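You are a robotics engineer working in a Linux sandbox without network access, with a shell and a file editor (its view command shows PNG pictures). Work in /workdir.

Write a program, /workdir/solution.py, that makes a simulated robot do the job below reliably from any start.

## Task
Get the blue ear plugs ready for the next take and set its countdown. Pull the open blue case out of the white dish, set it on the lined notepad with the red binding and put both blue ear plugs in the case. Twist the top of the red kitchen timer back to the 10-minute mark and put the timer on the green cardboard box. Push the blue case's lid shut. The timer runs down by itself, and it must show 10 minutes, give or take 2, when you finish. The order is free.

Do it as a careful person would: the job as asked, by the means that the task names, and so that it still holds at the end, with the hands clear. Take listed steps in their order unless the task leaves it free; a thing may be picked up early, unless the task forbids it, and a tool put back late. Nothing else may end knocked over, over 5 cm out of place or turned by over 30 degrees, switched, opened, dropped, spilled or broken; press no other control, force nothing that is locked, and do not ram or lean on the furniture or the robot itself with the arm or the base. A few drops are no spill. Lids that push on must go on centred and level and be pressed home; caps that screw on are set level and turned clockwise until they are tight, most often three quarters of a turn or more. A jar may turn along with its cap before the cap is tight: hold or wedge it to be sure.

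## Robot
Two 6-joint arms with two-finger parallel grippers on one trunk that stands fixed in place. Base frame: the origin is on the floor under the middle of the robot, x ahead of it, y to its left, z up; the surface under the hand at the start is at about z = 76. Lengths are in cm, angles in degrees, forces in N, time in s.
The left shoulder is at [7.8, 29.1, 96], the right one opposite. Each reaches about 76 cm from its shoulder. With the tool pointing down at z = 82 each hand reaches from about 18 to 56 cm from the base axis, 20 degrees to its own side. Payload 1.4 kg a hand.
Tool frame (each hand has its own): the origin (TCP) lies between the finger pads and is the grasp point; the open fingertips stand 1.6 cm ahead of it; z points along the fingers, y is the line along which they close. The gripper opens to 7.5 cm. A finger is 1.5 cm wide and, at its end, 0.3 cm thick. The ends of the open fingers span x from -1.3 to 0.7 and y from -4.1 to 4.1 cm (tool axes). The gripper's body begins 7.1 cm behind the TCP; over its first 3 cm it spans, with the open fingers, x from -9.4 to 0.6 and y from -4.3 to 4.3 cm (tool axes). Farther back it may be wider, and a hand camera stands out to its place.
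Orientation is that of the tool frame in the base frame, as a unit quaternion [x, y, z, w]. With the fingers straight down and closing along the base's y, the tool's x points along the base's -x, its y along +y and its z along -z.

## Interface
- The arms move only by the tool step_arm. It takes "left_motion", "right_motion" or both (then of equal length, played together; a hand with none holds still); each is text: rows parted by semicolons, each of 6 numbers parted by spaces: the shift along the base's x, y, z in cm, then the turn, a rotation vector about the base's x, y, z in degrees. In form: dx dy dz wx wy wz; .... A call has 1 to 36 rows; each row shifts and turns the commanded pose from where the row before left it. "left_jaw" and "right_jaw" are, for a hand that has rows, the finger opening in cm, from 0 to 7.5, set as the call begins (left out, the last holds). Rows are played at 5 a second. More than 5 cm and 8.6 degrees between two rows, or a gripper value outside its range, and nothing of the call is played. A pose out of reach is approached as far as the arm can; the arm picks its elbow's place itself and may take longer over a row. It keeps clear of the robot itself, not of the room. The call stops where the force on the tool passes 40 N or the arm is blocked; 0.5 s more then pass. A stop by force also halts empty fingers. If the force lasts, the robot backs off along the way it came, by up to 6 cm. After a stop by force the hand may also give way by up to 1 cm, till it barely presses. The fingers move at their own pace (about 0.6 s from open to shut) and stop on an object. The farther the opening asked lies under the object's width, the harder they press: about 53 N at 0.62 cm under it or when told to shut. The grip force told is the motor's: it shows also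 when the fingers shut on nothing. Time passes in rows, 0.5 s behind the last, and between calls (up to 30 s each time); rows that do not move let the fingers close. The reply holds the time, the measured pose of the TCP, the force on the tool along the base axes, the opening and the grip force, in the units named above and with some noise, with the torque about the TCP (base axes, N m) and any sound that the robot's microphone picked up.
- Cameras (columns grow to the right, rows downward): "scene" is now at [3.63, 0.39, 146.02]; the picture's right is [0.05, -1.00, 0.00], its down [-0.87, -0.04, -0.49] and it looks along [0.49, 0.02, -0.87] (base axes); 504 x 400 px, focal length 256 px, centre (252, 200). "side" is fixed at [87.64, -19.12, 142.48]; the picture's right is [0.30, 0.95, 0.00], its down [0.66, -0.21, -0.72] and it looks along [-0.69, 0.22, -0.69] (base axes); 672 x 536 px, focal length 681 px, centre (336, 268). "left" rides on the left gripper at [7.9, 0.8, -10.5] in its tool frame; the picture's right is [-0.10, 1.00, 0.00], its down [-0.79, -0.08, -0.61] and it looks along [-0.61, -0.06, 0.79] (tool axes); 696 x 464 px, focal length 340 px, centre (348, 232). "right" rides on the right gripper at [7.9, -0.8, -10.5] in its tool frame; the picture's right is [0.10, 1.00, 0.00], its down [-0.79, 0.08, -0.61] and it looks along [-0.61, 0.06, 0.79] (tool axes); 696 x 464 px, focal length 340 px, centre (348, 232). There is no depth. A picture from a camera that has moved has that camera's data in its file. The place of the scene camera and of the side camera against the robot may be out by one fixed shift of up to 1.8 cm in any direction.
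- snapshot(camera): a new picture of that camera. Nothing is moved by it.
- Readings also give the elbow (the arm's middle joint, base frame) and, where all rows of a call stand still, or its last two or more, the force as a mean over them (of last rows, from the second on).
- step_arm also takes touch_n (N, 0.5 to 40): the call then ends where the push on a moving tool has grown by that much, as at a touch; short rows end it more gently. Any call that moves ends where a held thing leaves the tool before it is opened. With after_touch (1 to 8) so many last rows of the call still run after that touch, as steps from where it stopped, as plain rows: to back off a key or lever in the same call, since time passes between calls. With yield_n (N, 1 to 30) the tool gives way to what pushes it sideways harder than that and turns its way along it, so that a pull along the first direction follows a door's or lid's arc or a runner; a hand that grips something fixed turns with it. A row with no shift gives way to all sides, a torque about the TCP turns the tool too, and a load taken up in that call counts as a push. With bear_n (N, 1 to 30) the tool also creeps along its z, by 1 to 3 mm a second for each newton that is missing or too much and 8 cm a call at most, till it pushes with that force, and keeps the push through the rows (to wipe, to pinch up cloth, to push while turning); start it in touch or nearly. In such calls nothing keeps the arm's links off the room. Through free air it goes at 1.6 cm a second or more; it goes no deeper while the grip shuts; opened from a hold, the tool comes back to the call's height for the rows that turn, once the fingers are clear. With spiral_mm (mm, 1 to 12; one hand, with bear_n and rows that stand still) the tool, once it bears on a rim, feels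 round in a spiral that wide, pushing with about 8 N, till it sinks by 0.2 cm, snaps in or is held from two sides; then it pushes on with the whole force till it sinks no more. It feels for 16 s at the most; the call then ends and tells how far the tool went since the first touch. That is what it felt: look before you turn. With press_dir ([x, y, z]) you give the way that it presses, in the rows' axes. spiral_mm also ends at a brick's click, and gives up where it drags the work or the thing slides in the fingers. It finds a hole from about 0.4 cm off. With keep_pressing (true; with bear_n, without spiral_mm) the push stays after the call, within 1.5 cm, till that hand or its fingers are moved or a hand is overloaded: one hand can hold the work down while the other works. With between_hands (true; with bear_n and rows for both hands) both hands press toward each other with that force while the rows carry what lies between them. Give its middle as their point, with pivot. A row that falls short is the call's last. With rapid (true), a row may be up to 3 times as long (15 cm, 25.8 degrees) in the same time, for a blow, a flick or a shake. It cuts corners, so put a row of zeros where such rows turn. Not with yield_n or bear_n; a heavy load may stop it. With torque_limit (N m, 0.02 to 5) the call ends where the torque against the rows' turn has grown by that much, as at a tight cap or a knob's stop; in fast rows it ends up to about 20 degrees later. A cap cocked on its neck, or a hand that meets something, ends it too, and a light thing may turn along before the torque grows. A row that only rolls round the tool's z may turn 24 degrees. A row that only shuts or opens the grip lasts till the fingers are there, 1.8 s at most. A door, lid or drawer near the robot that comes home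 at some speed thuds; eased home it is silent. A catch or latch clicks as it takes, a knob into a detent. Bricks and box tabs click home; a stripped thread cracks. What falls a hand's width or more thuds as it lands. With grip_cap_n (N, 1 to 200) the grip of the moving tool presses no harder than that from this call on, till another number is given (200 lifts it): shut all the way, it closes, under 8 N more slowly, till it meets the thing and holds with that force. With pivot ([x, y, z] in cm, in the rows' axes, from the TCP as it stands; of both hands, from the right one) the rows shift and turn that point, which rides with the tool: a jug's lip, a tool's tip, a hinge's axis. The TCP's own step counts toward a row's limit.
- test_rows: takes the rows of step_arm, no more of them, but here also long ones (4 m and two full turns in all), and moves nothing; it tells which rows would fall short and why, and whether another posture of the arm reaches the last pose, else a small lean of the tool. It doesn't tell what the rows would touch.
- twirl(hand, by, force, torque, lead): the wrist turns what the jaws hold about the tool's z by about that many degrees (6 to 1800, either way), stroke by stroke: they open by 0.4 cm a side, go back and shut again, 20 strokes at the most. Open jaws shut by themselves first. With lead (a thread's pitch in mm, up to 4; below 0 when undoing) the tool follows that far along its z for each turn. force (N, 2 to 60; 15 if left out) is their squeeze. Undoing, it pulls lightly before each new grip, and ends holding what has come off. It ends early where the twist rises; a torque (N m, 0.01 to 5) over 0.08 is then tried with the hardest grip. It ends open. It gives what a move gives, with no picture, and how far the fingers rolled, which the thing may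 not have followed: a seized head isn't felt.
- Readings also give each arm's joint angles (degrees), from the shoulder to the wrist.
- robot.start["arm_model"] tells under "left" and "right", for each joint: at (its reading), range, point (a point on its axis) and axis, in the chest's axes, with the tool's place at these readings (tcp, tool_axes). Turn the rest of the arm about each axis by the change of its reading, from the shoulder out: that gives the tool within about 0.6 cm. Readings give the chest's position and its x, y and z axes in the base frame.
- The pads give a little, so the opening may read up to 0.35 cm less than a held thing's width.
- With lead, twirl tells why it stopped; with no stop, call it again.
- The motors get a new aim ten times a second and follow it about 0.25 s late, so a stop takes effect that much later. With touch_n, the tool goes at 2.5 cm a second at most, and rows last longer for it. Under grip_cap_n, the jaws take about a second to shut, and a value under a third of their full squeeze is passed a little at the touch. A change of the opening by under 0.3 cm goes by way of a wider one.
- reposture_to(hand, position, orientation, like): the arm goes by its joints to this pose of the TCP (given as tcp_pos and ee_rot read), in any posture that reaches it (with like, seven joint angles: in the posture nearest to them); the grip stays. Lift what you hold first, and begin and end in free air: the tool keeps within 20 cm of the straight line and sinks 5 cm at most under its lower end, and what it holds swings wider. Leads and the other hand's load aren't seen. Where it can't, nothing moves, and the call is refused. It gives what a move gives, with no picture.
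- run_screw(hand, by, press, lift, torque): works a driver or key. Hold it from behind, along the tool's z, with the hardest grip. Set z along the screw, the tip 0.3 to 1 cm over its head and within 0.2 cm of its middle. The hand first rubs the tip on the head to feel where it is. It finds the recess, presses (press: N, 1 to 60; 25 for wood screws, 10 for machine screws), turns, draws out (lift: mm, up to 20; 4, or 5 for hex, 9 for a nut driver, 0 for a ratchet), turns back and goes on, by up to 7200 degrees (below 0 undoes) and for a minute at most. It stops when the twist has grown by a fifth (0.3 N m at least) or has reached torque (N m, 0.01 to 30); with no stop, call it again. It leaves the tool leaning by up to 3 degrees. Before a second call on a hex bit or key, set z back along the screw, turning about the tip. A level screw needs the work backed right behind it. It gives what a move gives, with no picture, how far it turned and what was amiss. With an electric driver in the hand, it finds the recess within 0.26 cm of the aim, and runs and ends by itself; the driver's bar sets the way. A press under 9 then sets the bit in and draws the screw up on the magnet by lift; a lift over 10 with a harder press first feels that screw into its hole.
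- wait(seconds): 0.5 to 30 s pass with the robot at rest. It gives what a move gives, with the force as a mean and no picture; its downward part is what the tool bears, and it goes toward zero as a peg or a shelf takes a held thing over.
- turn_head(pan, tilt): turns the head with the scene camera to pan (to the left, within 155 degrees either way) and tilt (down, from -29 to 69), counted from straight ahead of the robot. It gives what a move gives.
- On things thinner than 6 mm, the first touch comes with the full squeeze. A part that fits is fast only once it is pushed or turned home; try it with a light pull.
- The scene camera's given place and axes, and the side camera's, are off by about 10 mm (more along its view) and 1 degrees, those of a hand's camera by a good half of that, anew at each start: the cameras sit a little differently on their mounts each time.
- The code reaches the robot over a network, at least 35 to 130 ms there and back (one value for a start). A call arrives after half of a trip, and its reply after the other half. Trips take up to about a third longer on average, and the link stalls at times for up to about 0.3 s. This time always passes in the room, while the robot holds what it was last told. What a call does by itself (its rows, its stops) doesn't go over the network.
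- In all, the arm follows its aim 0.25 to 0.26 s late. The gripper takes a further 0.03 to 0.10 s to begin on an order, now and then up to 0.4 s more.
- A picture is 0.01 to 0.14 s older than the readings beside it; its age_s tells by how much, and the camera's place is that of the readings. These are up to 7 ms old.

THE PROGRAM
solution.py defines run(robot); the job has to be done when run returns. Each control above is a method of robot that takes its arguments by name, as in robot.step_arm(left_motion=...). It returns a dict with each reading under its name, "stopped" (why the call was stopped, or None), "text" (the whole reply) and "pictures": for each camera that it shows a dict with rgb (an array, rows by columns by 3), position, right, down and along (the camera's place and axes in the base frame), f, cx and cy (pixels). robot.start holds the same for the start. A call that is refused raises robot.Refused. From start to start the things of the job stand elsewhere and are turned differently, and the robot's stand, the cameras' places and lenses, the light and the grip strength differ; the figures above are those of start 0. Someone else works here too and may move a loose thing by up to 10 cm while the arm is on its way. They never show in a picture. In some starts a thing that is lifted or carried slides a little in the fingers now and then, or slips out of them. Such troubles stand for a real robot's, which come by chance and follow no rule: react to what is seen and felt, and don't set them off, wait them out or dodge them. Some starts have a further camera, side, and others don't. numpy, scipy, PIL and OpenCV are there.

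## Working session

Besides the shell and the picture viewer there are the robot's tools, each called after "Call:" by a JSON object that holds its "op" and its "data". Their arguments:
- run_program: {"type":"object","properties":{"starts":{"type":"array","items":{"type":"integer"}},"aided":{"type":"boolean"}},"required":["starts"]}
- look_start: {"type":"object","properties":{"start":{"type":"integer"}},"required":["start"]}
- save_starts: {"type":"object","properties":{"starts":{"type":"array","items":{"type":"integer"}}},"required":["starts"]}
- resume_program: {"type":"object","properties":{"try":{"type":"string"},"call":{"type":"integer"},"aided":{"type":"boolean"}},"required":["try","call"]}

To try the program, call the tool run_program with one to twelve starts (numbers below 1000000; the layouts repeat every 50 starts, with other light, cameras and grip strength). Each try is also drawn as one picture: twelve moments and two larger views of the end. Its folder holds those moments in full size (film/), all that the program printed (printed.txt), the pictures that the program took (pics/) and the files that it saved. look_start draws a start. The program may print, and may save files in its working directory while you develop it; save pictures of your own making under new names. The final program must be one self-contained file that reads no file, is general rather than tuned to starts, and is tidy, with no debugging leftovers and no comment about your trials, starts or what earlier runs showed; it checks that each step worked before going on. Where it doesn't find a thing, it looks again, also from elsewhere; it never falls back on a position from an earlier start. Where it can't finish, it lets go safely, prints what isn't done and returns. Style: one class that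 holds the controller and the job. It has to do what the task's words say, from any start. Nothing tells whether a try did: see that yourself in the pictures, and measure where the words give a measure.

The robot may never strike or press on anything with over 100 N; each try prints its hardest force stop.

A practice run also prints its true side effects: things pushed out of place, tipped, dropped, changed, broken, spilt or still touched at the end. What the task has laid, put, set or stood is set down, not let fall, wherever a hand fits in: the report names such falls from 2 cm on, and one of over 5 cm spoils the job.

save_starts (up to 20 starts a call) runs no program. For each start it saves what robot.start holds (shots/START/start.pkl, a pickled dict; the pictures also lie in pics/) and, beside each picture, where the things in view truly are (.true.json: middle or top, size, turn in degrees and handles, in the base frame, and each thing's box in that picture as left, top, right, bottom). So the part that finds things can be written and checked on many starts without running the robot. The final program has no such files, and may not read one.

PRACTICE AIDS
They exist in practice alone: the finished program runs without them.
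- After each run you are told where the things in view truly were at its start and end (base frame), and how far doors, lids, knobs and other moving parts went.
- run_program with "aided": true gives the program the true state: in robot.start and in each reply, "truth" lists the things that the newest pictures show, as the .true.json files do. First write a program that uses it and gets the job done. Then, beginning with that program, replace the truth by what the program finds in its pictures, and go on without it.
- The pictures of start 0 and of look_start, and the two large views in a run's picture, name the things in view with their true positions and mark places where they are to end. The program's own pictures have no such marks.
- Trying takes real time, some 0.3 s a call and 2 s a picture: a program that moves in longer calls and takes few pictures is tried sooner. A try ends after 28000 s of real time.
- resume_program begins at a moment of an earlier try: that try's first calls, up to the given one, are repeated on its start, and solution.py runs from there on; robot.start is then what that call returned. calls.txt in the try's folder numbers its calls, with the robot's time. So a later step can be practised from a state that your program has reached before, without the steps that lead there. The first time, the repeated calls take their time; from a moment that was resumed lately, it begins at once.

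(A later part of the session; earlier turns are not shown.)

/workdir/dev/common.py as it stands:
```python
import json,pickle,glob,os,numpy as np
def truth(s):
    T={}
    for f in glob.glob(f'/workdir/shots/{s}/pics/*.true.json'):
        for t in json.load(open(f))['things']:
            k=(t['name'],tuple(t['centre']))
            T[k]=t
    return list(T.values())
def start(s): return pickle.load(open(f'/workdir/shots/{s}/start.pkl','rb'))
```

Call:
{"op": "run_program", "data": {"starts": [0], "aided": true}}

```text
start 0: the program ran to its end; ended at 27 s after 33 calls; force stops 0; side effects: none; picture: runs/003_start0/film.png
truly, at the start (base frame, cm): ear plug case middle [55.0, 9.0, 77.6], turned -90.0 degrees; test log pad middle [39.7, 21.2, 76.3], turned 83.0 degrees; two-flange ear plug middle [29.5, 0.4, 76.6], turned 156.0 degrees; two-flange ear plug middle [23.7, -9.5, 76.6], turned 108.0 degrees; dial middle [41.0, -15.0, 80.8], turned to 104.2 degrees (shut 0.0, open 355.0); kitchen timer middle [41.0, -15.0, 77.7], turned -90.0 degrees; large ear plug box middle [44.6, -25.0, 77.3], turned -10.0 degrees; ear plug case lid middle [51.7, 9.0, 80.1], turned to 120.0 degrees (shut 0.0, open 170.0); drying dish middle [55.0, 9.0, 77.2], turned -90.0 degrees; table tripod middle [55.1, -42.8, 94.2], turned -90.0 degrees; pocket camera middle [55.0, -45.1, 109.4], turned -112.0 degrees; camera swivel arm middle [55.6, -43.5, 114.3], turned to -0.0 degrees (shut -90.0, open 90.0); camera head middle [55.3, -44.6, 114.6], turned to -0.0 degrees (shut -45.0, open 45.0); mobile phone middle [50.3, -50.5, 108.4], turned -112.0 degrees
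truly, at the end (base frame, cm): ear plug case middle [55.0, 9.0, 77.6], turned -90.0 degrees; test log pad middle [39.7, 21.2, 76.3], turned 83.0 degrees; two-flange ear plug middle [29.5, 0.4, 76.6], turned 156.0 degrees; two-flange ear plug middle [23.7, -9.5, 76.6], turned 108.0 degrees; dial middle [41.0, -15.0, 80.8], turned to 101.6 degrees (shut 0.0, open 355.0); kitchen timer middle [41.0, -15.0, 77.7], turned -90.0 degrees; large ear plug box middle [44.6, -25.0, 77.3], turned -10.0 degrees; ear plug case lid middle [51.7, 9.0, 80.1], turned to 120.0 degrees (shut 0.0, open 170.0); drying dish middle [55.0, 9.0, 77.2], turned -90.0 degrees; table tripod middle [55.1, -42.8, 94.2], turned -90.0 degrees; pocket camera middle [55.0, -45.1, 109.4], turned -112.0 degrees; mobile phone middle [50.3, -50.5, 108.4], turned -112.0 degrees; camera cable middle [66.4, -38.1, 89.2]; camera swivel arm middle [55.6, -43.5, 114.3], turned to -0.0 degrees (shut -90.0, open 90.0); camera head middle [55.3, -44.6, 114.6], turned to -0.0 degrees (shut -45.0, open 45.0); right mouse button middle [69.8, -25.4, 78.5], slid to -0.0 (shut 0.0, open 0.1)
truly, parts that move: dial turns from 0 (shut) to 355 (open) degrees: 104.2 at the start, 101.6 to 104.2 on the way, 101.6 at the end; ear plug case lid turns from 0 (shut) to 170 (open) degrees: 120 at the start, 120 to 120 on the way, 120 at the end; camera swivel arm turns from -90 (shut) to 90 (open) degrees: -0 at the start, -0 to -0 on the way, -0 at the end; camera head turns from -45 (shut) to 45 (open) degrees: -0 at the start, -0 to -0 on the way, -0 at the end; right mouse button slides from 0 (shut) to 1 (open) mm: -0 at the start, -0 to -0 on the way, -0 at the end; mouse wheel turns from 0 (shut) to 360 (open) degrees: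 -0 at the start, -0 to -0 on the way, -0 at the end; left mouse button slides from 0 (shut) to 1 (open) mm: -0 at the start, -0 to -0 on the way, -0 at the end; slash key slides from 0 (shut) to 1 (open) mm: -0 at the start, -0 to -0 on the way, -0 at the end
left_tcp_pos: [22.56, 9.66, 77.75]
left_ee_rot: [-0.403, 0.915, -0.002, 0.013]
left_force: [3.9, -3.2, -1.7]
left_wrist_torque: [0.03, 0.01, 0.02]
left_finger_gap: 0.0
left_grip_force: 39.7
left_joint angles: [42.0, 16.6, 0.0, 137.6, 25.0, 91.3, 89.5]
left_elbow: [13.09, 23.59, 121.31]
right_tcp_pos: [30.05, -20.03, 92.06]
right_ee_rot: [0.001, 1.0, 0.0, 0.004]
right_force: [-0.8, 0.3, -0.4]
right_wrist_torque: [0.01, -0.02, 0.0]
right_finger_gap: 7.51
right_grip_force: 0.1
right_joint angles: [19.4, 7.6, 0.0, 110.1, 61.9, 90.2, 19.5]
right_elbow: [11.19, -28.19, 122.21]
left joints allow a turn about the tool's z of: [140.0, -20.0]
chest position: [0.0, 0.01, 95.99]
chest axes: [[1.0, 0.0, 0.0], [0.0, 1.0, 0.0], [0.0, 0.0, 1.0]]
head pan, tilt: [2.7, 60.5]
stopped in row 15 (left hand): the force on the tool changed by as much as was asked; the commanded pose now lies on the row's line, as far along as the tool got
time: 25.8
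left_tcp_pos: [22.38, 9.81, 77.72]
left_ee_rot: [-0.403, 0.915, 0.003, 0.011]
left_force: [-1.3, 0.0, -0.1]
left_mean force: [-1.33, 0.54, 0.27]
left_wrist_torque: [0.01, -0.01, 0.0]
left_finger_gap: 0.0
left_grip_force: 39.5
left_joint angles: [42.0, 16.7, 0.0, 137.5, 25.6, 91.3, 89.5]
left_elbow: [13.09, 23.59, 121.31]
right_tcp_pos: [30.05, -20.03, 92.06]
right_ee_rot: [0.001, 1.0, 0.0, 0.004]
right_force: [-0.6, 0.5, 0.4]
right_mean force: [0.06, 0.25, -0.16]
right_wrist_torque: [0.01, -0.02, -0.02]
right_finger_gap: 7.51
right_grip_force: 0.1
right_joint angles: [19.4, 7.6, 0.0, 110.1, 61.9, 90.2, 19.5]
right_elbow: [11.19, -28.19, 122.21]
chest position: [0.0, 0.01, 95.99]
chest axes: [[1.0, 0.0, 0.0], [0.0, 1.0, 0.0], [0.0, 0.0, 1.0]]
head pan, tilt: [2.7, 60.5]
time: 26.7
left_tcp_pos: [22.11, 10.1, 79.41]
left_ee_rot: [-0.402, 0.916, 0.008, 0.009]
left_force: [-0.2, -0.7, -2.8]
left_wrist_torque: [0.0, -0.02, 0.02]
left_finger_gap: 0.0
left_grip_force: 39.6
left_joint angles: [42.0, 13.1, 0.0, 136.8, 30.5, 91.3, 89.4]
left_elbow: [11.92, 24.6, 121.69]
right_tcp_pos: [30.05, -20.03, 92.06]
right_ee_rot: [0.001, 1.0, 0.0, 0.004]
right_force: [-0.1, -0.3, -0.3]
right_wrist_torque: [0.01, 0.02, 0.04]
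right_finger_gap: 7.51
right_grip_force: 0.1
right_joint angles: [19.4, 7.6, 0.0, 110.1, 61.9, 90.2, 19.5]
right_elbow: [11.19, -28.19, 122.21]
left joints allow a turn about the tool's z of: [160.0, -20.0]
chest position: [0.0, 0.01, 95.99]
chest axes: [[1.0, 0.0, 0.0], [0.0, 1.0, 0.0], [0.0, 0.0, 1.0]]
head pan, tilt: [2.7, 60.5]
```

```bash
cd /workdir/runs/003_start0; ls . pics film; cat calls.txt; head -130 printed.txt | cut -c1-600
```

```text
.:
calls.txt
film
film.png
log.pkl
pics
printed.txt
solution.py

film:
00_0s.png
01_6s.png
02_6s.png
03_12s.png
04_12s.png
05_17s.png
06_17s.png
07_19s.png
08_19s.png
09_24s.png
10_24s.png
11_27s.png

pics:
000_left.json
000_left.png
000_right.json
000_right.png
000_scene.json
000_scene.png
000_side.json
000_side.png
002_right.json
002_right.png
004_right.json
004_right.png
006_right.json
006_right.png
007_side.json
007_side.png
011_left.json
011_left.png
013_left.json
013_left.png
014_side.json
014_side.png
016_left.json
016_left.png
017_side.json
017_side.png
020_left.json
020_left.png
023_left.json
023_left.png
026_left.json
026_left.png
028_left.json
028_left.png
029_side.json
029_side.png
030_scene.json
030_scene.png
034_left.json
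034_left.png
1 1.6 s step_arm
2 1.8 s snapshot
3 2.8 s step_arm
4 2.9 s snapshot
5 4.3 s step_arm
6 4.5 s snapshot
7 4.6 s snapshot
8 6.0 s step_arm
9 7.8 s step_arm
10 8.0 s snapshot
11 9.1 s step_arm
12 9.2 s snapshot
13 9.3 s snapshot
14 10.6 s step_arm
15 10.7 s snapshot
16 10.8 s snapshot
17 11.9 s step_arm
18 12.0 s snapshot
19 13.0 s step_arm
20 15.6 s step_arm
21 15.7 s snapshot
22 16.9 s step_arm
23 17.1 s snapshot
24 18.7 s step_arm
25 18.8 s snapshot
26 19.0 s snapshot
27 19.1 s snapshot
28 19.2 s test_rows
29 20.3 s step_arm
30 24.1 s step_arm
31 24.2 s snapshot
32 25.8 s wait
33 26.7 s step_arm
t=1.6 right cmd [ 41. -15.  90.] err [-0.28  0.19  0.35] rot [ 0.3 -0.1  0. ] F [-7.8, -3.8, -2.4] T [0.0, 0.03, -0.04] gap 7.51 0.0 q [21.1, 34.3, 0.0, 77.2, 68.3, 89.7, 21.1] None
dict_keys(['stopped', 'text', 'time', 'left_tcp_pos', 'left_ee_rot', 'left_force', 'left_wrist_torque', 'left_finger_gap', 'left_grip_force', 'left_joint angles', 'left_elbow', 'right_tcp_pos', 'right_ee_rot', 'right_force', 'right_wrist_torque', 'right_finger_gap', 'right_grip_force', 'right_joint angles', 'right_elbow', "right joints allow a turn about the tool's z of", 'chest position', 'chest axes', 'head pan, tilt', 'truth', 'pictures']) time: 1.6
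left_tcp_pos: [29.28, 16.18, 97.67]
left_ee_rot: [0.002, 1.0, 0.001, 0.003]
left_force: [0.7, -0.6, -1.4]
left_wrist_torque: [0.0, -0.02, -0.03]
left_finger_gap: 7.51
left_grip_force: 0.1
left_joint angles: [26.7, 7.9, 0.0, 96.8, 75.0, 90.2, 26.5]
left_elbow: [11.01, 27.51, 122.1]
right_tcp_pos: [40.72, -14.81, 90.35]
right_ee_rot: [0.0, 1.0, 0.003, 0.001]
right_force: [-7.8, -3.8, -2.4]
right_wrist_torque: [0.0, 0.03, -0.04]
right_finger_gap: 7.51
right_grip_force: 0.0
right_joint angles: [21.1, 34.3, 0.0, 77.2, 68.3, 89.7, 21.1]
right_elbow: [21.81, -23.9, 117.8]
right joints allow a turn about the tool's z of: [100.0, -140.0]
chest position: [0.0, 0.01, 95.99]
chest axes: [[1.0, 0.0, 0.0], [0.0, 1.0, 0.0], [0.0, 0.0, 1.0]]
head pan, tilt: [2.7, 60.5] []
dict_keys(['stopped', 'text', 'taken', 'truth', 'pictures']) taken
t=2.8 right cmd [ 36. -15.  86.] err [ 0.31 -0.05 -0.14] rot [0.  0.6 0.2] F [5.9, 1.5, -0.8] T [0.02, 0.06, 0.04] gap 7.51 0.1 q [23.2, 28.5, 0.0, 97.1, 54.9, 89.7, 23.0] None
t=4.3 right cmd [ 33. -15.  81.] err [ 0.07 -0.12 -0.19] rot [-0.2  0.8  0.1] F [3.0, 1.5, -0.4] T [-0.03, 0.13, 0.1] gap 7.51 0.0 q [31.6, 11.8, 0.0, 134.9, 12.6, 102.5, 29.2] None
t=6.0 right cmd [ 30. -20.  92.] err [-0.07  0.    0.  ] rot [-0.1 -0.3  0.1] F [-5.6, -2.7, -1.6] T [0.03, -0.07, 0.04] gap 7.51 0.1 q [19.6, 7.5, 0.0, 110.2, 62.0, 90.2, 19.5] None
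t=7.8 left cmd [50.  9. 92.] err [-4.85  1.33  1.59] rot [-0.3 -1.   0.1] F [6.5, -3.8, 2.9] T [0.08, 0.0, 0.03] gap 7.51 0.1 q [24.4, 51.6, 0.0, 40.1, 87.3, 90.2, 24.4] None
t=9.1 left cmd [55.  9. 86.] err [-6.18  1.25  3.38] rot [-0.8 -2.4  0.2] F [-8.9, 3.9, -3.3] T [-0.1, -0.26, 0.05] gap 7.51 0.1 q [22.8, 62.8, 0.0, 28.3, 86.3, 90.2, 23.0] None
t=10.6 left cmd [55.  9. 86.] err [-6.63  1.71  3.14] rot [-1.7 -0.9 71.6] F [-9.6, 4.4, -3.4] T [-0.06, -0.18, 0.04] gap 7.51 0.2 q [23.9, 62.9, 0.0, 28.9, 86.5, 89.9, 5.5] None
t=11.9 left cmd [55. 12. 83.] err [-7.11  1.83  2.94] rot [-0.4 -0.3 71.2] F [9.2, -3.6, 1.0] T [0.03, 0.06, 0.06] gap 7.51 0.1 q [20.9, 55.9, 0.0, 49.6, 73.9, 89.9, 2.2] None
t=13.0 left cmd [55. 12. 90.] err [-6.96  1.81  2.45] rot [-2.3 -1.4 71.3] F [-0.7, -0.3, 0.8] T [0.01, -0.03, 0.04] gap 7.51 0.1 q [20.8, 55.8, 0.0, 34.6, 87.1, 89.9, 2.1] None
t=15.6 left cmd [29.5  0.4 90. ] err [-7.21  1.81  1.96] rot [ 0.4 -1.  71. ] F [0.1, -0.3, -0.2] T [0.02, 0.03, -0.07] gap 7.51 0.0 q [52.3, 10.6, 0.0, 106.6, 63.1, 90.9, 99.3] None
t=16.9 left cmd [29.5  0.4 81. ] err [-7.02  1.6   2.58] rot [-0.9 -1.3 71.4] F [0.3, -0.3, 1.9] T [0.07, 0.06, -0.02] gap 3.01 0.1 q [52.5, 17.3, 0.0, 119.0, 42.9, 91.2, 99.8] None
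t=18.7 left cmd [29.5  0.4 81. ] err [-7.08  1.74  2.47] rot [-0.8 -1.2 71.4] F [0.0, 0.3, 1.8] T [0.04, 0.01, -0.02] gap 0.0 39.4 q [52.4, 17.3, 0.0, 119.1, 42.9, 91.2, 99.8] None
{'stopped': None, 'text': 'left hand would fall short: row 1 (row 1: joint 4 at its end (1 is at the shoulder); short by 12.3 cm and 0.0 degrees; no clear posture reaches the last pose from here)', 'left hand would fall short': 'row 1 (row 1: joint 4 at its end (1 is at the shoulder); short by 12.3 cm and 0.0 degrees; no clear posture reaches the last pose from here)', 'truth': [{'name': 'ear plug case', 'centre': [55.0, 9.0, 77.6], 'size': [3.9, 3.9, 1.6], 'yaw': -90.0, 'tilt': 0, 'foot_top_z': [76.8, 78.4]}, {'name': 'test log pad', 'centre': [39.7, 21.2, 76.3], 'size': [10.5, 14.8, 0.7], 'y
t=20.3 left cmd [29.5  8.  81. ] err [-7.23  1.71  2.07] rot [ 0.2 -1.3 71.5] F [3.1, -3.7, -0.5] T [0.05, 0.01, 0.08] gap 0.0 39.4 q [42.3, 7.4, 0.0, 132.8, 39.7, 91.2, 89.8] None
t=24.1 left cmd [29.5  8.  75. ] err [-6.94  1.66  2.75] rot [-0.6 -1.5 71.5] F [3.9, -3.2, -1.7] T [0.03, 0.01, 0.02] gap 0.0 39.7 q [42.0, 16.6, 0.0, 137.6, 25.0, 91.3, 89.5] stopped in row 15 (left hand): the force on the tool changed by as much as was asked; the commanded pose now lies on the row's line, as far along as the tool got
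time: 24.1
left_tcp_pos: [22.56, 9.66, 77.75]
left_ee_rot: [-0.403, 0.915, -0.002, 0.013]
left_force: [3.9, -3.2, -1.7]
left_wrist_torque: [0.03, 0.01, 0.02]
left_finger_gap: 0.0
left_grip_force: 39.7
left_joint angles: [42.0, 16.6, 0.0, 137.6, 25.0, 91.3, 89.5]
left_elbow: [13.09, 23.59, 121.31]
right_tcp_pos: [30.05, -20.03, 92.06]
right_ee_rot: [0.001, 1.0, 0.0, 0.004]
right_force: [-0.8, 0.3, -0.4]
right_wrist_torque: [0.01, -0.02, 0.0]
right_finger_gap: 7.51
right_grip_force: 0.1
right_joint angles: [19.4, 7.6, 0.0, 110.1, 61.9, 90.2, 19.5]
right_elbow: [11.19, -28.19, 122.21]
left joints allow a turn about the tool's z of: [140.0, -20.0]
chest position: [0.0, 0.01, 95.99]
chest axes: [[1.0, 0.0, 0.0], [0.0, 1.0, 0.0], [0.0, 0.0, 1.0]]
head pan, tilt: [2.7, 60.5]
stopped in row 15 (left hand): the force on the tool changed by as much as was asked; the commanded pose now lies on the row's line, as far along as the tool got
time: 25.8
left_tcp_pos: [22.38, 9.81, 77.72]
left_ee_rot: [-0.403, 0.915, 0.003, 0.011]
left_force: [-1.3, 0.0, -0.1]
left_mean force: [-1.33, 0.54, 0.27]
left_wrist_torque: [0.01, -0.01, 0.0]
left_finger_gap: 0.0
left_grip_force: 39.5
left_joint angles: [42.0, 16.7, 0.0, 137.5, 25.6, 91.3, 89.5]
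left_elbow: [13.09, 23.59, 121.31]
right_tcp_pos: [30.05, -20.03, 92.06]
right_ee_rot: [0.001, 1.0, 0.0, 0.004]
right_force: [-0.6, 0.5, 0.4]
right_mean force: [0.06, 0.25, -0.16]
right_wrist_torque: [0.01, -0.02, -0.02]
right_finger_gap: 7.51
right_grip_force: 0.1
right_joint angles: [19.4, 7.6, 0.0, 110.1, 61.9, 90.2, 19.5]
right_elbow: [11.19, -28.19, 122.21]
chest position: [0.0, 0.01, 95.99]
chest axes: [[1.0, 0.0, 0.0], [0.0, 1.0, 0.0], [0.0, 0.0, 1.0]]
head pan, tilt: [2.7, 60.5]
time: 26.7
left_tcp_pos: [22.11, 10.1, 79.41]
left_ee_rot: [-0.402, 0.916, 0.008, 0.009]
left_force: [-0.2, -0.7, -2.8]
left_wrist_torque: [0.0, -0.02, 0.02]
left_finger_gap: 0.0
left_grip_force: 39.6
left_joint angles: [42.0, 13.1, 0.0, 136.8, 30.5, 91.3, 89.4]
left_elbow: [11.92, 24.6, 121.69]
right_tcp_pos: [30.05, -20.03, 92.06]
right_ee_rot: [0.001, 1.0, 0.0, 0.004]
right_force: [-0.1, -0.3, -0.3]
right_wrist_torque: [0.01, 0.02, 0.04]
right_finger_gap: 7.51
right_grip_force: 0.1
right_joint angles: [19.4, 7.6, 0.0, 110.1, 61.9, 90.2, 19.5]
right_elbow: [11.19, -28.19, 122.21]
left joints allow a turn about the tool's z of: [160.0, -20.0]
chest position: [0.0, 0.01, 95.99]
chest axes: [[1.0, 0.0, 0.0], [0.0, 1.0, 0.0], [0.0, 0.0, 1.0]]
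head pan, tilt: [2.7, 60.5]
```

View /workdir/runs/003_start0/film.png

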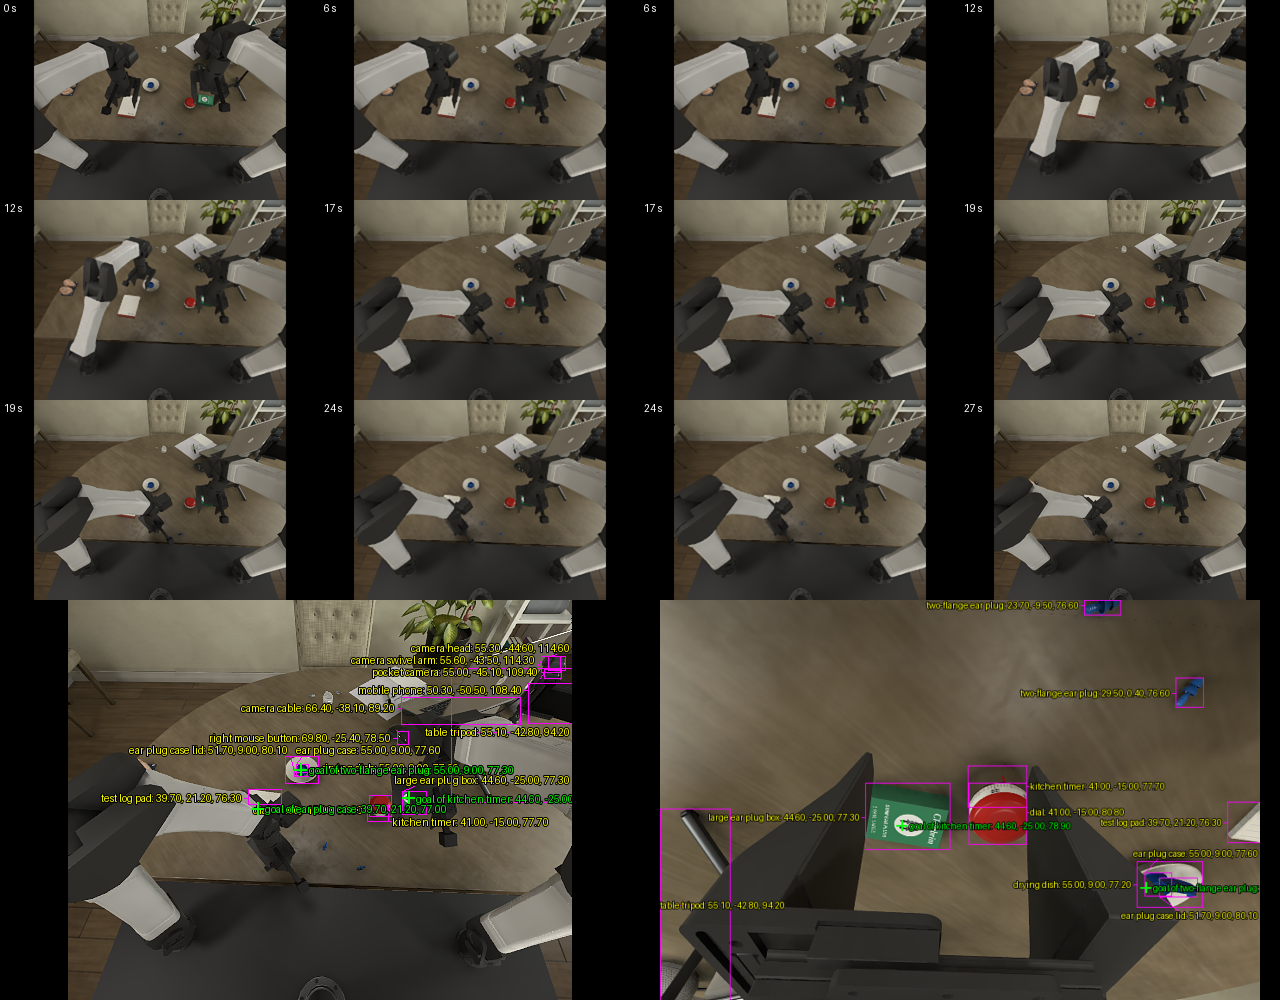

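```bash
cd /workdir; cat > dev/mont.py <<'E'
import sys,cv2,numpy as np
def mont(files,out,cols=2,scale=1.0,crop=None):
    ims=[]
    for f in files:
        im=cv2.imread(f) if isinstance(f,str) else f
        if crop: im=im[crop[1]:crop[3],crop[0]:crop[2]]
        im=cv2.resize(im,None,fx=scale,fy=scale,interpolation=cv2.INTER_CUBIC if scale>1 else cv2.INTER_AREA)
        if isinstance(f,str): cv2.putText(im,f.split('/')[-1][:-4],(3,14),0,0.5,(0,255,255),1)
        ims.append(im)
    H=max(i.shape[0] for i in ims);W=max(i.shape[1] for i in ims)
    ims=[cv2.copyMakeBorder(i,0,H-i.shape[0],0,W-i.shape[1],0) for i in ims]
    while len(ims)%cols: ims.append(ims[0]*0)
    cv2.imwrite(out,np.vstack([np.hstack(ims[i:i+cols]) for i in range(0,len(ims),cols)]))
if __name__=='__main__':
    import argparse
    p=argparse.ArgumentParser();p.add_argument('f',nargs='+');p.add_argument('-c',type=int,default=2);p.add_argument('-s',type=float,default=1);p.add_argument('-k',default=None);p.add_argument('-o',default='/workdir/dev/m.png')
    a=p.parse_args();mont(a.f,a.o,a.c,a.s,[int(v) for v in a.k.split(',')] if a.k else None)
E
cd runs/003_start0/pics; python3 /workdir/dev/mont.py 002_right.png 004_right.png 006_right.png 020_left.png 026_left.png 034_left.png
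```

```text
(no output)
```

View /workdir/dev/m.png

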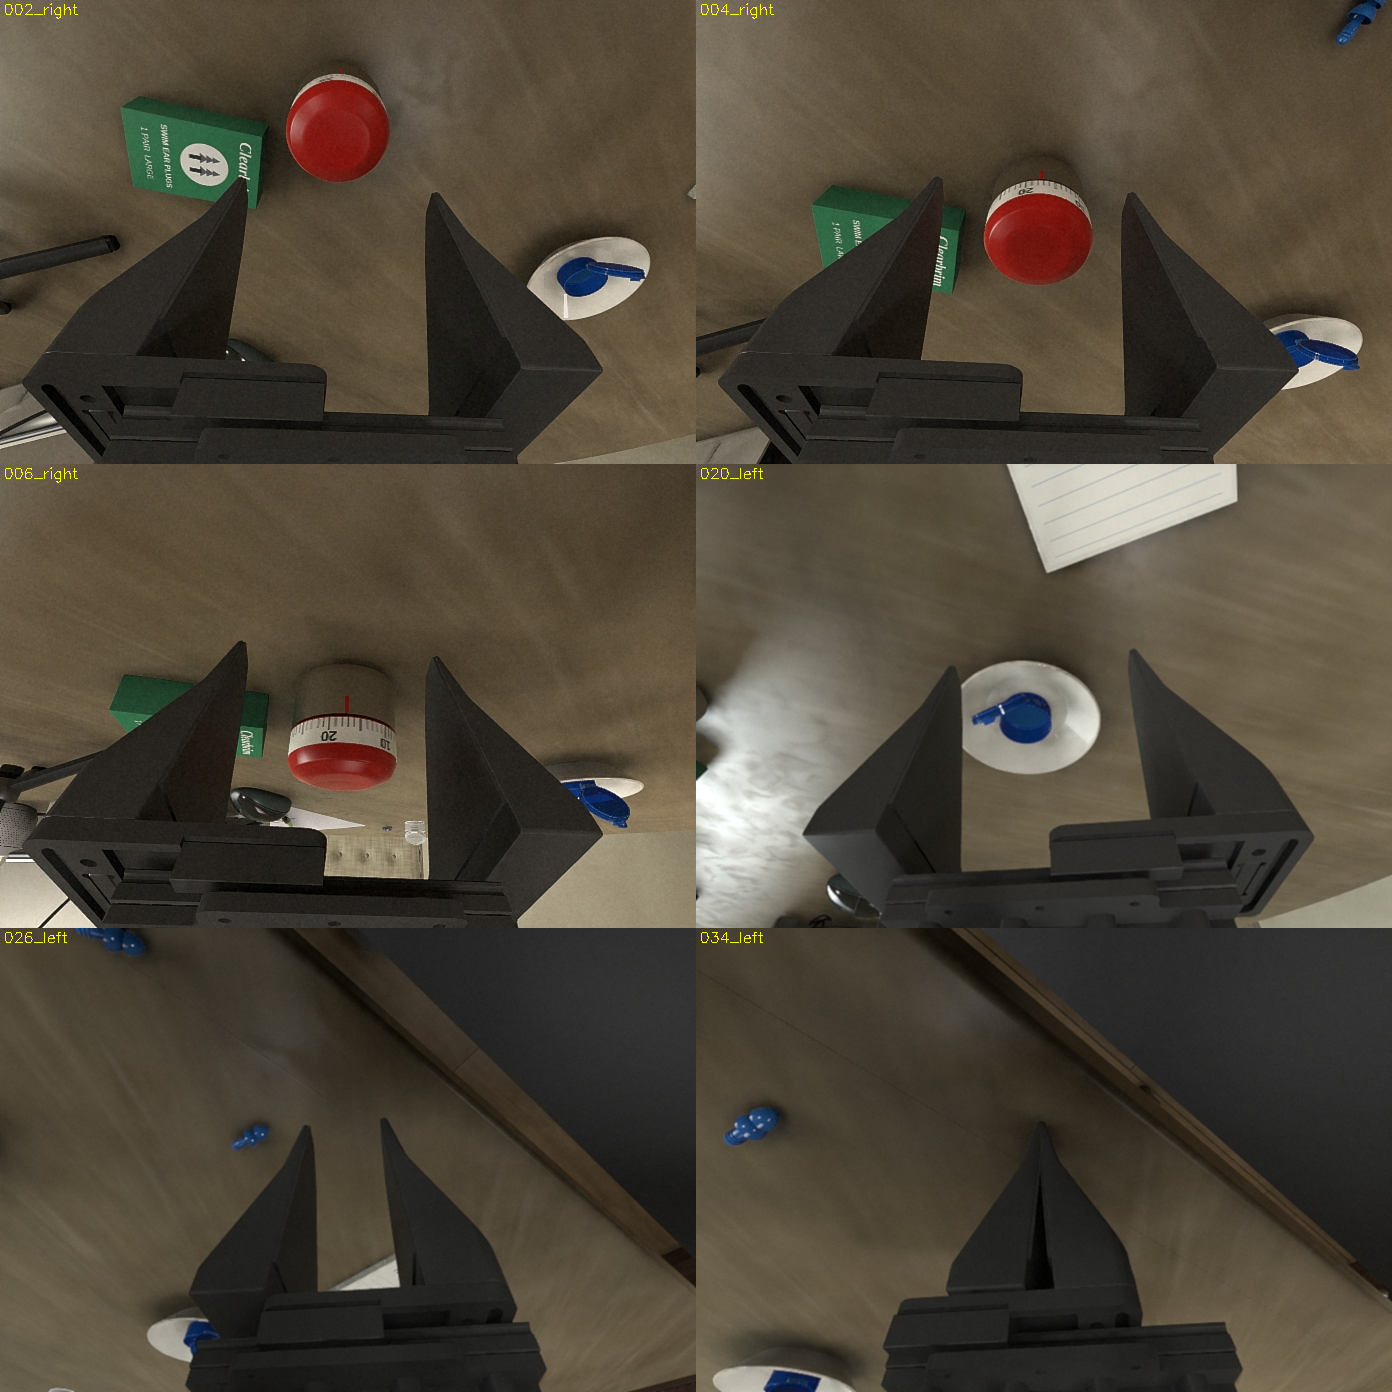

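```bash
cd /workdir/runs/003_start0/pics; python3 -c "
import cv2,sys
sys.path.insert(0,'/workdir/dev')
from mont import mont
def c(f,x,y,w,s,rot=True):
    im=cv2.imread(f)[max(0,y-w):y+w,x-w:x+w]
    if rot: im=im[::-1,::-1]
    return cv2.resize(im,None,fx=s,fy=s,interpolation=cv2.INTER_CUBIC)
mont([c('006_right.png',343,262,80,3),c('004_right.png',343,225,80,3),c('020_left.png',325,255,60,4),c('002_right.png',595,275,60,4),c('029_side.png',485,440,60,4,False),c('029_side.png',240,400,48,5,False)],'/workdir/dev/m.png',3)
"
cat > /workdir/dev/kin.py <<'E'
import numpy as np
from scipy.spatial.transform import Rotation as Rot
DOWN = np.diag([-1.0, 1.0, -1.0])
def tool(yaw, lean=0.0, roll=0.0):
    return Rot.from_euler('ZYX', [yaw, -lean, roll], degrees=True).as_matrix() @ DOWN
def rodr(a,t):
    K=np.array([[0,-a[2],a[1]],[a[2],0,-a[0]],[-a[1],a[0],0]])
    return np.eye(3)+np.sin(t)*K+(1-np.cos(t))*K@K
class Kin:
    def __init__(s,m,chest=(0,0,96)):
        k=[0,1,3,4,5,6]
        s.at=np.array(m['at'])[k]; s.rng=np.array(m['range'])[k]; s.pt=np.array(m['point'])[k]+chest
        s.ax=np.array(m['axis'])[k]; s.ax/=np.linalg.norm(s.ax,axis=1)[:,None]
        s.tcp=np.array(m['tcp'])+chest; s.R=Rot.from_matrix(np.array(m['tool_axes']).T).as_matrix()
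    def fk(s,q):
        R=np.eye(3);t=np.zeros(3);P=[];A=[]
        for a,p,d in zip(s.ax,s.pt,np.radians(q-s.at)):
            P.append(R@p+t);A.append(R@a)
            Q=rodr(a,d); t=t+R@(p-Q@p); R=R@Q
        return R@s.tcp+t,R@s.R,np.array(P),np.array(A)
    def ik(s,p,R,q=None):
        q=np.array([20,40,80,60,90,0.]) if q is None else np.array(q,float)
        for i in range(60):
            p0,R0,P,A=s.fk(q)
            e=np.r_[p-p0,20*Rot.from_matrix(R@R0.T).as_rotvec()]
            if np.linalg.norm(e)<0.02: break
            J=np.vstack([np.cross(A,p0-P).T,20*A.T])
            d=np.degrees(np.linalg.solve(J.T@J+0.5*np.eye(6),J.T@e))
            q=np.clip(q+d*min(1,20/np.abs(d).max()),s.rng[:,0],s.rng[:,1])
        return q,np.linalg.norm(e)
E
cd /workdir/dev; python3 -c "
from common import *; from kin import *
np.set_printoptions(precision=2,suppress=True,linewidth=200)
for s in (0,5):
  K=Kin(start(s)['arm_model']['left'])
  p,R,P,A=K.fk(np.array([42.0, 16.6, 137.6, 25.0, 91.3, 89.5])); print(p,Rot.from_matrix(R).as_quat())
print(K.fk(np.array([0,0,90,0,90,0.])))
for z in (78,80,84,88,92,96,100):
    out=[]
    for r in range(15,76,4):
        ok=[l for l in range(-30,91,3) if K.ik(np.array([6+r,30,z]),tool(0,l))[1]<0.1]
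        out.append('%d:%s'%(r,(min(ok),max(ok)) if ok else '-'))
    print(z,' '.join(out))
"
```

```text
[22.56  9.67 77.73] [-0.4   0.92 -0.    0.01]
[22.57  9.66 77.73] [-0.4   0.92 -0.    0.01]
(array([ 56.53,  29.99, 124.01]), array([[ 0.,  0.,  1.],
       [ 0.,  1., -0.],
       [-1.,  0.,  0.]]), array([[  6.  ,  30.  ,  91.91],
       [  7.99,  30.  ,  96.  ],
       [  8.  ,  29.99, 122.4 ],
       [ 32.5 ,  29.99, 128.41],
       [ 39.9 ,  29.99, 132.36],
       [ 43.43,  30.  , 128.41]]), array([[ 0.,  0., -1.],
       [ 0.,  1.,  0.],
       [ 0.,  1., -0.],
       [ 0.,  1.,  0.],
       [-0.,  0.,  1.],
       [-1.,  0., -0.]]))
78 15:(-30, 24) 19:(-30, 33) 23:(-30, 42) 27:(-30, 51) 31:(-30, 60) 35:(-30, 66) 39:(-21, 69) 43:(-12, 72) 47:(-3, 78) 51:(6, 81) 55:(15, 87) 59:(24, 90) 63:(36, 90) 67:(45, 90) 71:(57, 90) 75:(75, 90)
80 15:(-30, 30) 19:(-30, 36) 23:(-30, 42) 27:(-30, 51) 31:(-30, 63) 35:(-27, 66) 39:(-21, 72) 43:(-12, 75) 47:(-3, 78) 51:(6, 84) 55:(15, 87) 59:(27, 90) 63:(36, 90) 67:(45, 90) 71:(57, 90) 75:(72, 90)
84 15:(-30, 42) 19:(-30, 45) 23:(-30, 48) 27:(-30, 57) 31:(-30, 66) 35:(-24, 72) 39:(-15, 75) 43:(-9, 78) 47:(0, 81) 51:(9, 87) 55:(18, 90) 59:(27, 90) 63:(36, 90) 67:(45, 90) 71:(57, 90) 75:(72, 90)
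88 15:(-30, 51) 19:(-30, 57) 23:(-30, 57) 27:(-30, 63) 31:(-24, 69) 35:(-18, 78) 39:(-12, 81) 43:(-6, 84) 47:(3, 87) 51:(12, 90) 55:(21, 90) 59:(30, 90) 63:(39, 90) 67:(48, 90) 71:(60, 90) 75:(72, 90)
92 15:(-30, 54) 19:(-30, 63) 23:(-30, 69) 27:(-24, 69) 31:(-18, 75) 35:(-12, 87) 39:(-6, 87) 43:(0, 90) 47:(6, 90) 51:(15, 90) 55:(24, 90) 59:(33, 90) 63:(42, 90) 67:(51, 90) 71:(63, 90) 75:(75, 90)
96 15:(-27, 60) 19:(-24, 69) 23:(-21, 78) 27:(-15, 78) 31:(-12, 84) 35:(-6, 90) 39:(0, 90) 43:(6, 90) 47:(12, 90) 51:(21, 90) 55:(27, 90) 59:(36, 90) 63:(45, 90) 67:(54, 90) 71:(66, 90) 75:(78, 90)
100 15:(-9, 66) 19:(-9, 75) 23:(-9, 84) 27:(-6, 87) 31:(-3, 90) 35:(0, 90) 39:(6, 90) 43:(12, 90) 47:(18, 90) 51:(24, 90) 55:(33, 90) 59:(42, 90) 63:(48, 90) 67:(57, 90) 71:(69, 90) 75:(81, 90)
```

View /workdir/dev/m.png

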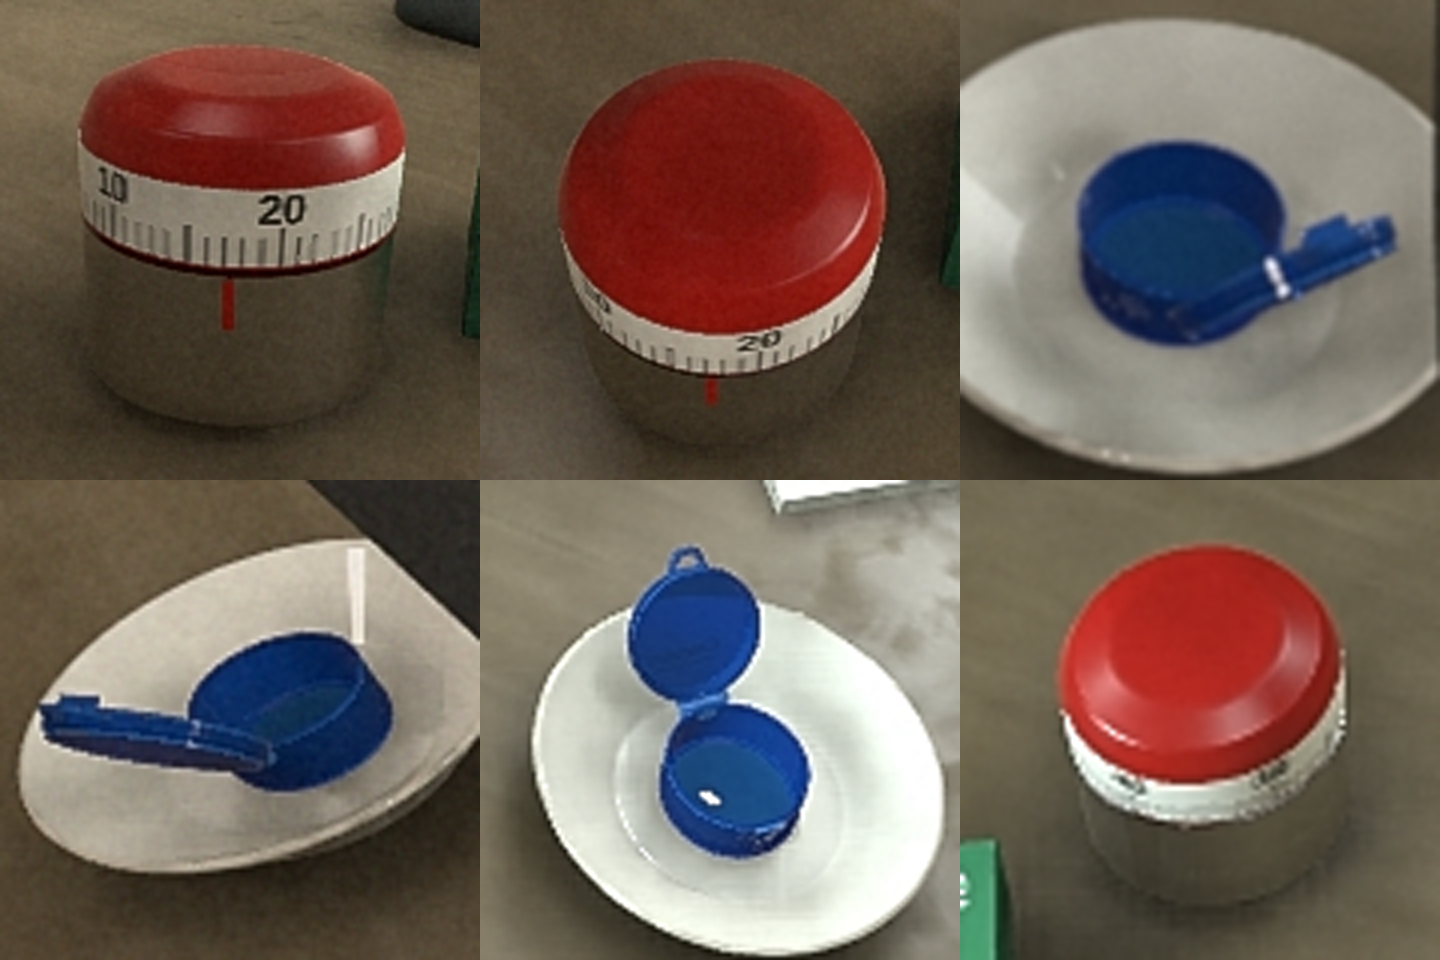

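```bash
cd /workdir; cat > dev/base.py <<'E'
import pickle, time, cv2
class Dev:
    def __init__(s, robot):
        s.robot = robot; s.r = robot.start; s.n = 0; s.log = []
        s.cmd = {h: s.pose(h) for h in ('left', 'right')}
        if 'arm_model' in robot.start: s.K = {h: Kin(robot.start['arm_model'][h]) for h in ('left', 'right')}
        s.T = {}
        s.note(robot.start)
    def note(s, r):
        pl = []
        for t in r.get('truth', []):
            if t['name'] == 'two-flange ear plug': pl.append(t)
            else: s.T[t['name']] = t
        if pl: s.T['plugs'] = pl
    def pose(s, h):
        return np.array(s.r[h + '_tcp_pos'], float), Rot.from_quat(s.r[h + '_ee_rot']).as_matrix()
    def q(s, h): return np.delete(s.r[h + '_joint angles'], 2)
    def rows(s, h, p, R, step=4.0, turn=8.0, n=None):
        p0, R0 = s.cmd[h]
        d = np.array(p, float) - p0; w = Rot.from_matrix(R @ R0.T).as_rotvec(degrees=True)
        n = n or max(1, int(np.ceil(max(np.linalg.norm(d) / step, np.linalg.norm(w) / turn))))
        return [np.r_[d, w] / n] * n
    def ok(s, h, p, R):
        q, e = s.K[h].ik(np.array(p, float), R)
        return e < 0.1 and (q > s.K[h].rng[:, 0] + 3).all() and (q < s.K[h].rng[:, 1] - 3).all()
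    def move(s, h, p=None, R=None, jaw=None, step=4.0, turn=8.0, still=0, quiet=False, **kw):
        p = s.cmd[h][0] if p is None else np.array(p, float); R = s.cmd[h][1] if R is None else R
        if not s.ok(h, p, R): print('UNREACHABLE', p); return None
        rows = s.rows(h, p, R, step, turn) + [np.zeros(6)] * still
        a = {h + '_motion': '; '.join(' '.join('%.4f' % v for v in r) for r in rows)}
        if jaw is not None: a[h + '_jaw'] = jaw
        s.r = s.robot.step_arm(**a, **kw); s.note(s.r)
        if s.r['stopped']:
            p0 = s.cmd[h][0]; d = p - p0
            if np.linalg.norm(d) > 0: d /= np.linalg.norm(d); p = p0 + d * (d @ (s.pose(h)[0] - p0))
        s.cmd[h] = (p, R)
        if not quiet: s.show(h)
        return s.r
    def by(s, h, d, **kw): return s.move(h, s.cmd[h][0] + d, **kw)
    def show(s, h):
        p, R = s.pose(h); r = s.r
        extra = {k: v for k, v in r.items() if not (k.startswith(('left_', 'right_', 'chest', 'head', 'left joints', 'right joints')) or k in ('stopped', 'text', 'time', 'truth', 'pictures'))}
        print('t=%.1f' % r['time'], h[0], np.round(s.cmd[h][0], 2), 'err', np.round(p - s.cmd[h][0], 2),
              np.round(Rot.from_matrix(R @ s.cmd[h][1].T).as_rotvec(degrees=True), 1), 'F', r[h + '_force'], 'T', r[h+'_wrist_torque'],
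              'gap', r[h + '_finger_gap'], r[h + '_grip_force'], (r['stopped'] or '')[:90], extra or '')
    def snap(s, c, tag=''):
        r = s.robot.snapshot(camera=c); s.note(r)
        s.log.append(dict(tag=tag, cam=c, pic=r['pictures'][c], r={k: v for k, v in s.r.items() if k != 'pictures'}, truth=r.get('truth')))
        return r
    def tr(s, *names):
        for n in names:
            for t in (s.T[n] if n == 'plugs' else [s.T[n]]):
                print('    TRUE', t['name'], t['centre'], t.get('yaw', ''), t.get('tilt', ''), t.get('now', ''))
    def save(s):
        pickle.dump(s.log, open('log.pkl', 'wb'))
E
cat > dev/ex2.py <<'E'
def run(robot):
    d = Dev(robot)
    pad = np.array(d.T['test log pad']['centre'])
    rng = np.random.default_rng(1)
    for h, o, sg in (('left', 'right', 1), ('right', 'left', -1)):
        d.move(o, [25, -28 * sg, 96], tool(0), quiet=True)
        n = 0
        while n < 22:
            yaw = -25 * sg + rng.uniform(-100, 100); lean = rng.uniform(-10, 30); roll = rng.uniform(-15, 15)
            R = tool(yaw, lean, roll)
            ray = R @ np.array([-0.25, 0, 0.97]); cam = pad - ray * rng.uniform(23, 32) + np.r_[rng.uniform(-4, 4, 2), 0]
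            p = cam - R @ np.array([7.9, 0, -10.5])
            if p[2] < 86 or not d.ok(h, p, R): continue
            p0, R0 = d.cmd[h]
            w = Rot.from_matrix(R @ R0.T).as_rotvec()
            if np.linalg.norm(w) > 2.2 or not all(d.ok(h, p0 + (p - p0) * k, Rot.from_rotvec(w * k).as_matrix() @ R0) for k in (0.25, 0.5, 0.75)): continue
            d.move(h, p, R, still=2); d.snap(h, 'cal'); n += 1
        d.move(h, [35, 15 * sg, 90], tool(0), still=2)
        if h == 'left':
            for k in range(3): d.r = robot.wait(seconds=0.5); d.show(h)
            for ax in range(3):
                for sgn in (1, 1, 1, -1, -1, -1):
                    d.by(h, np.eye(3)[ax] * 0.15 * sgn)
        for j in (5, 3, 1.2, 0, 7.5):
            d.move(h, jaw=j, still=2); d.snap(h, 'jaw')
    d.move('right', [30, -3, 92], tool(0), still=2, jaw=0)
    d.move('left', [30, 9, 85], tool(-70, 35), still=2); d.snap('left', 'fingers'); d.snap('side'); d.snap('scene')
    d.save()
E
cat dev/kin.py dev/base.py dev/ex2.py > solution.py
```

```text
(no output)
```

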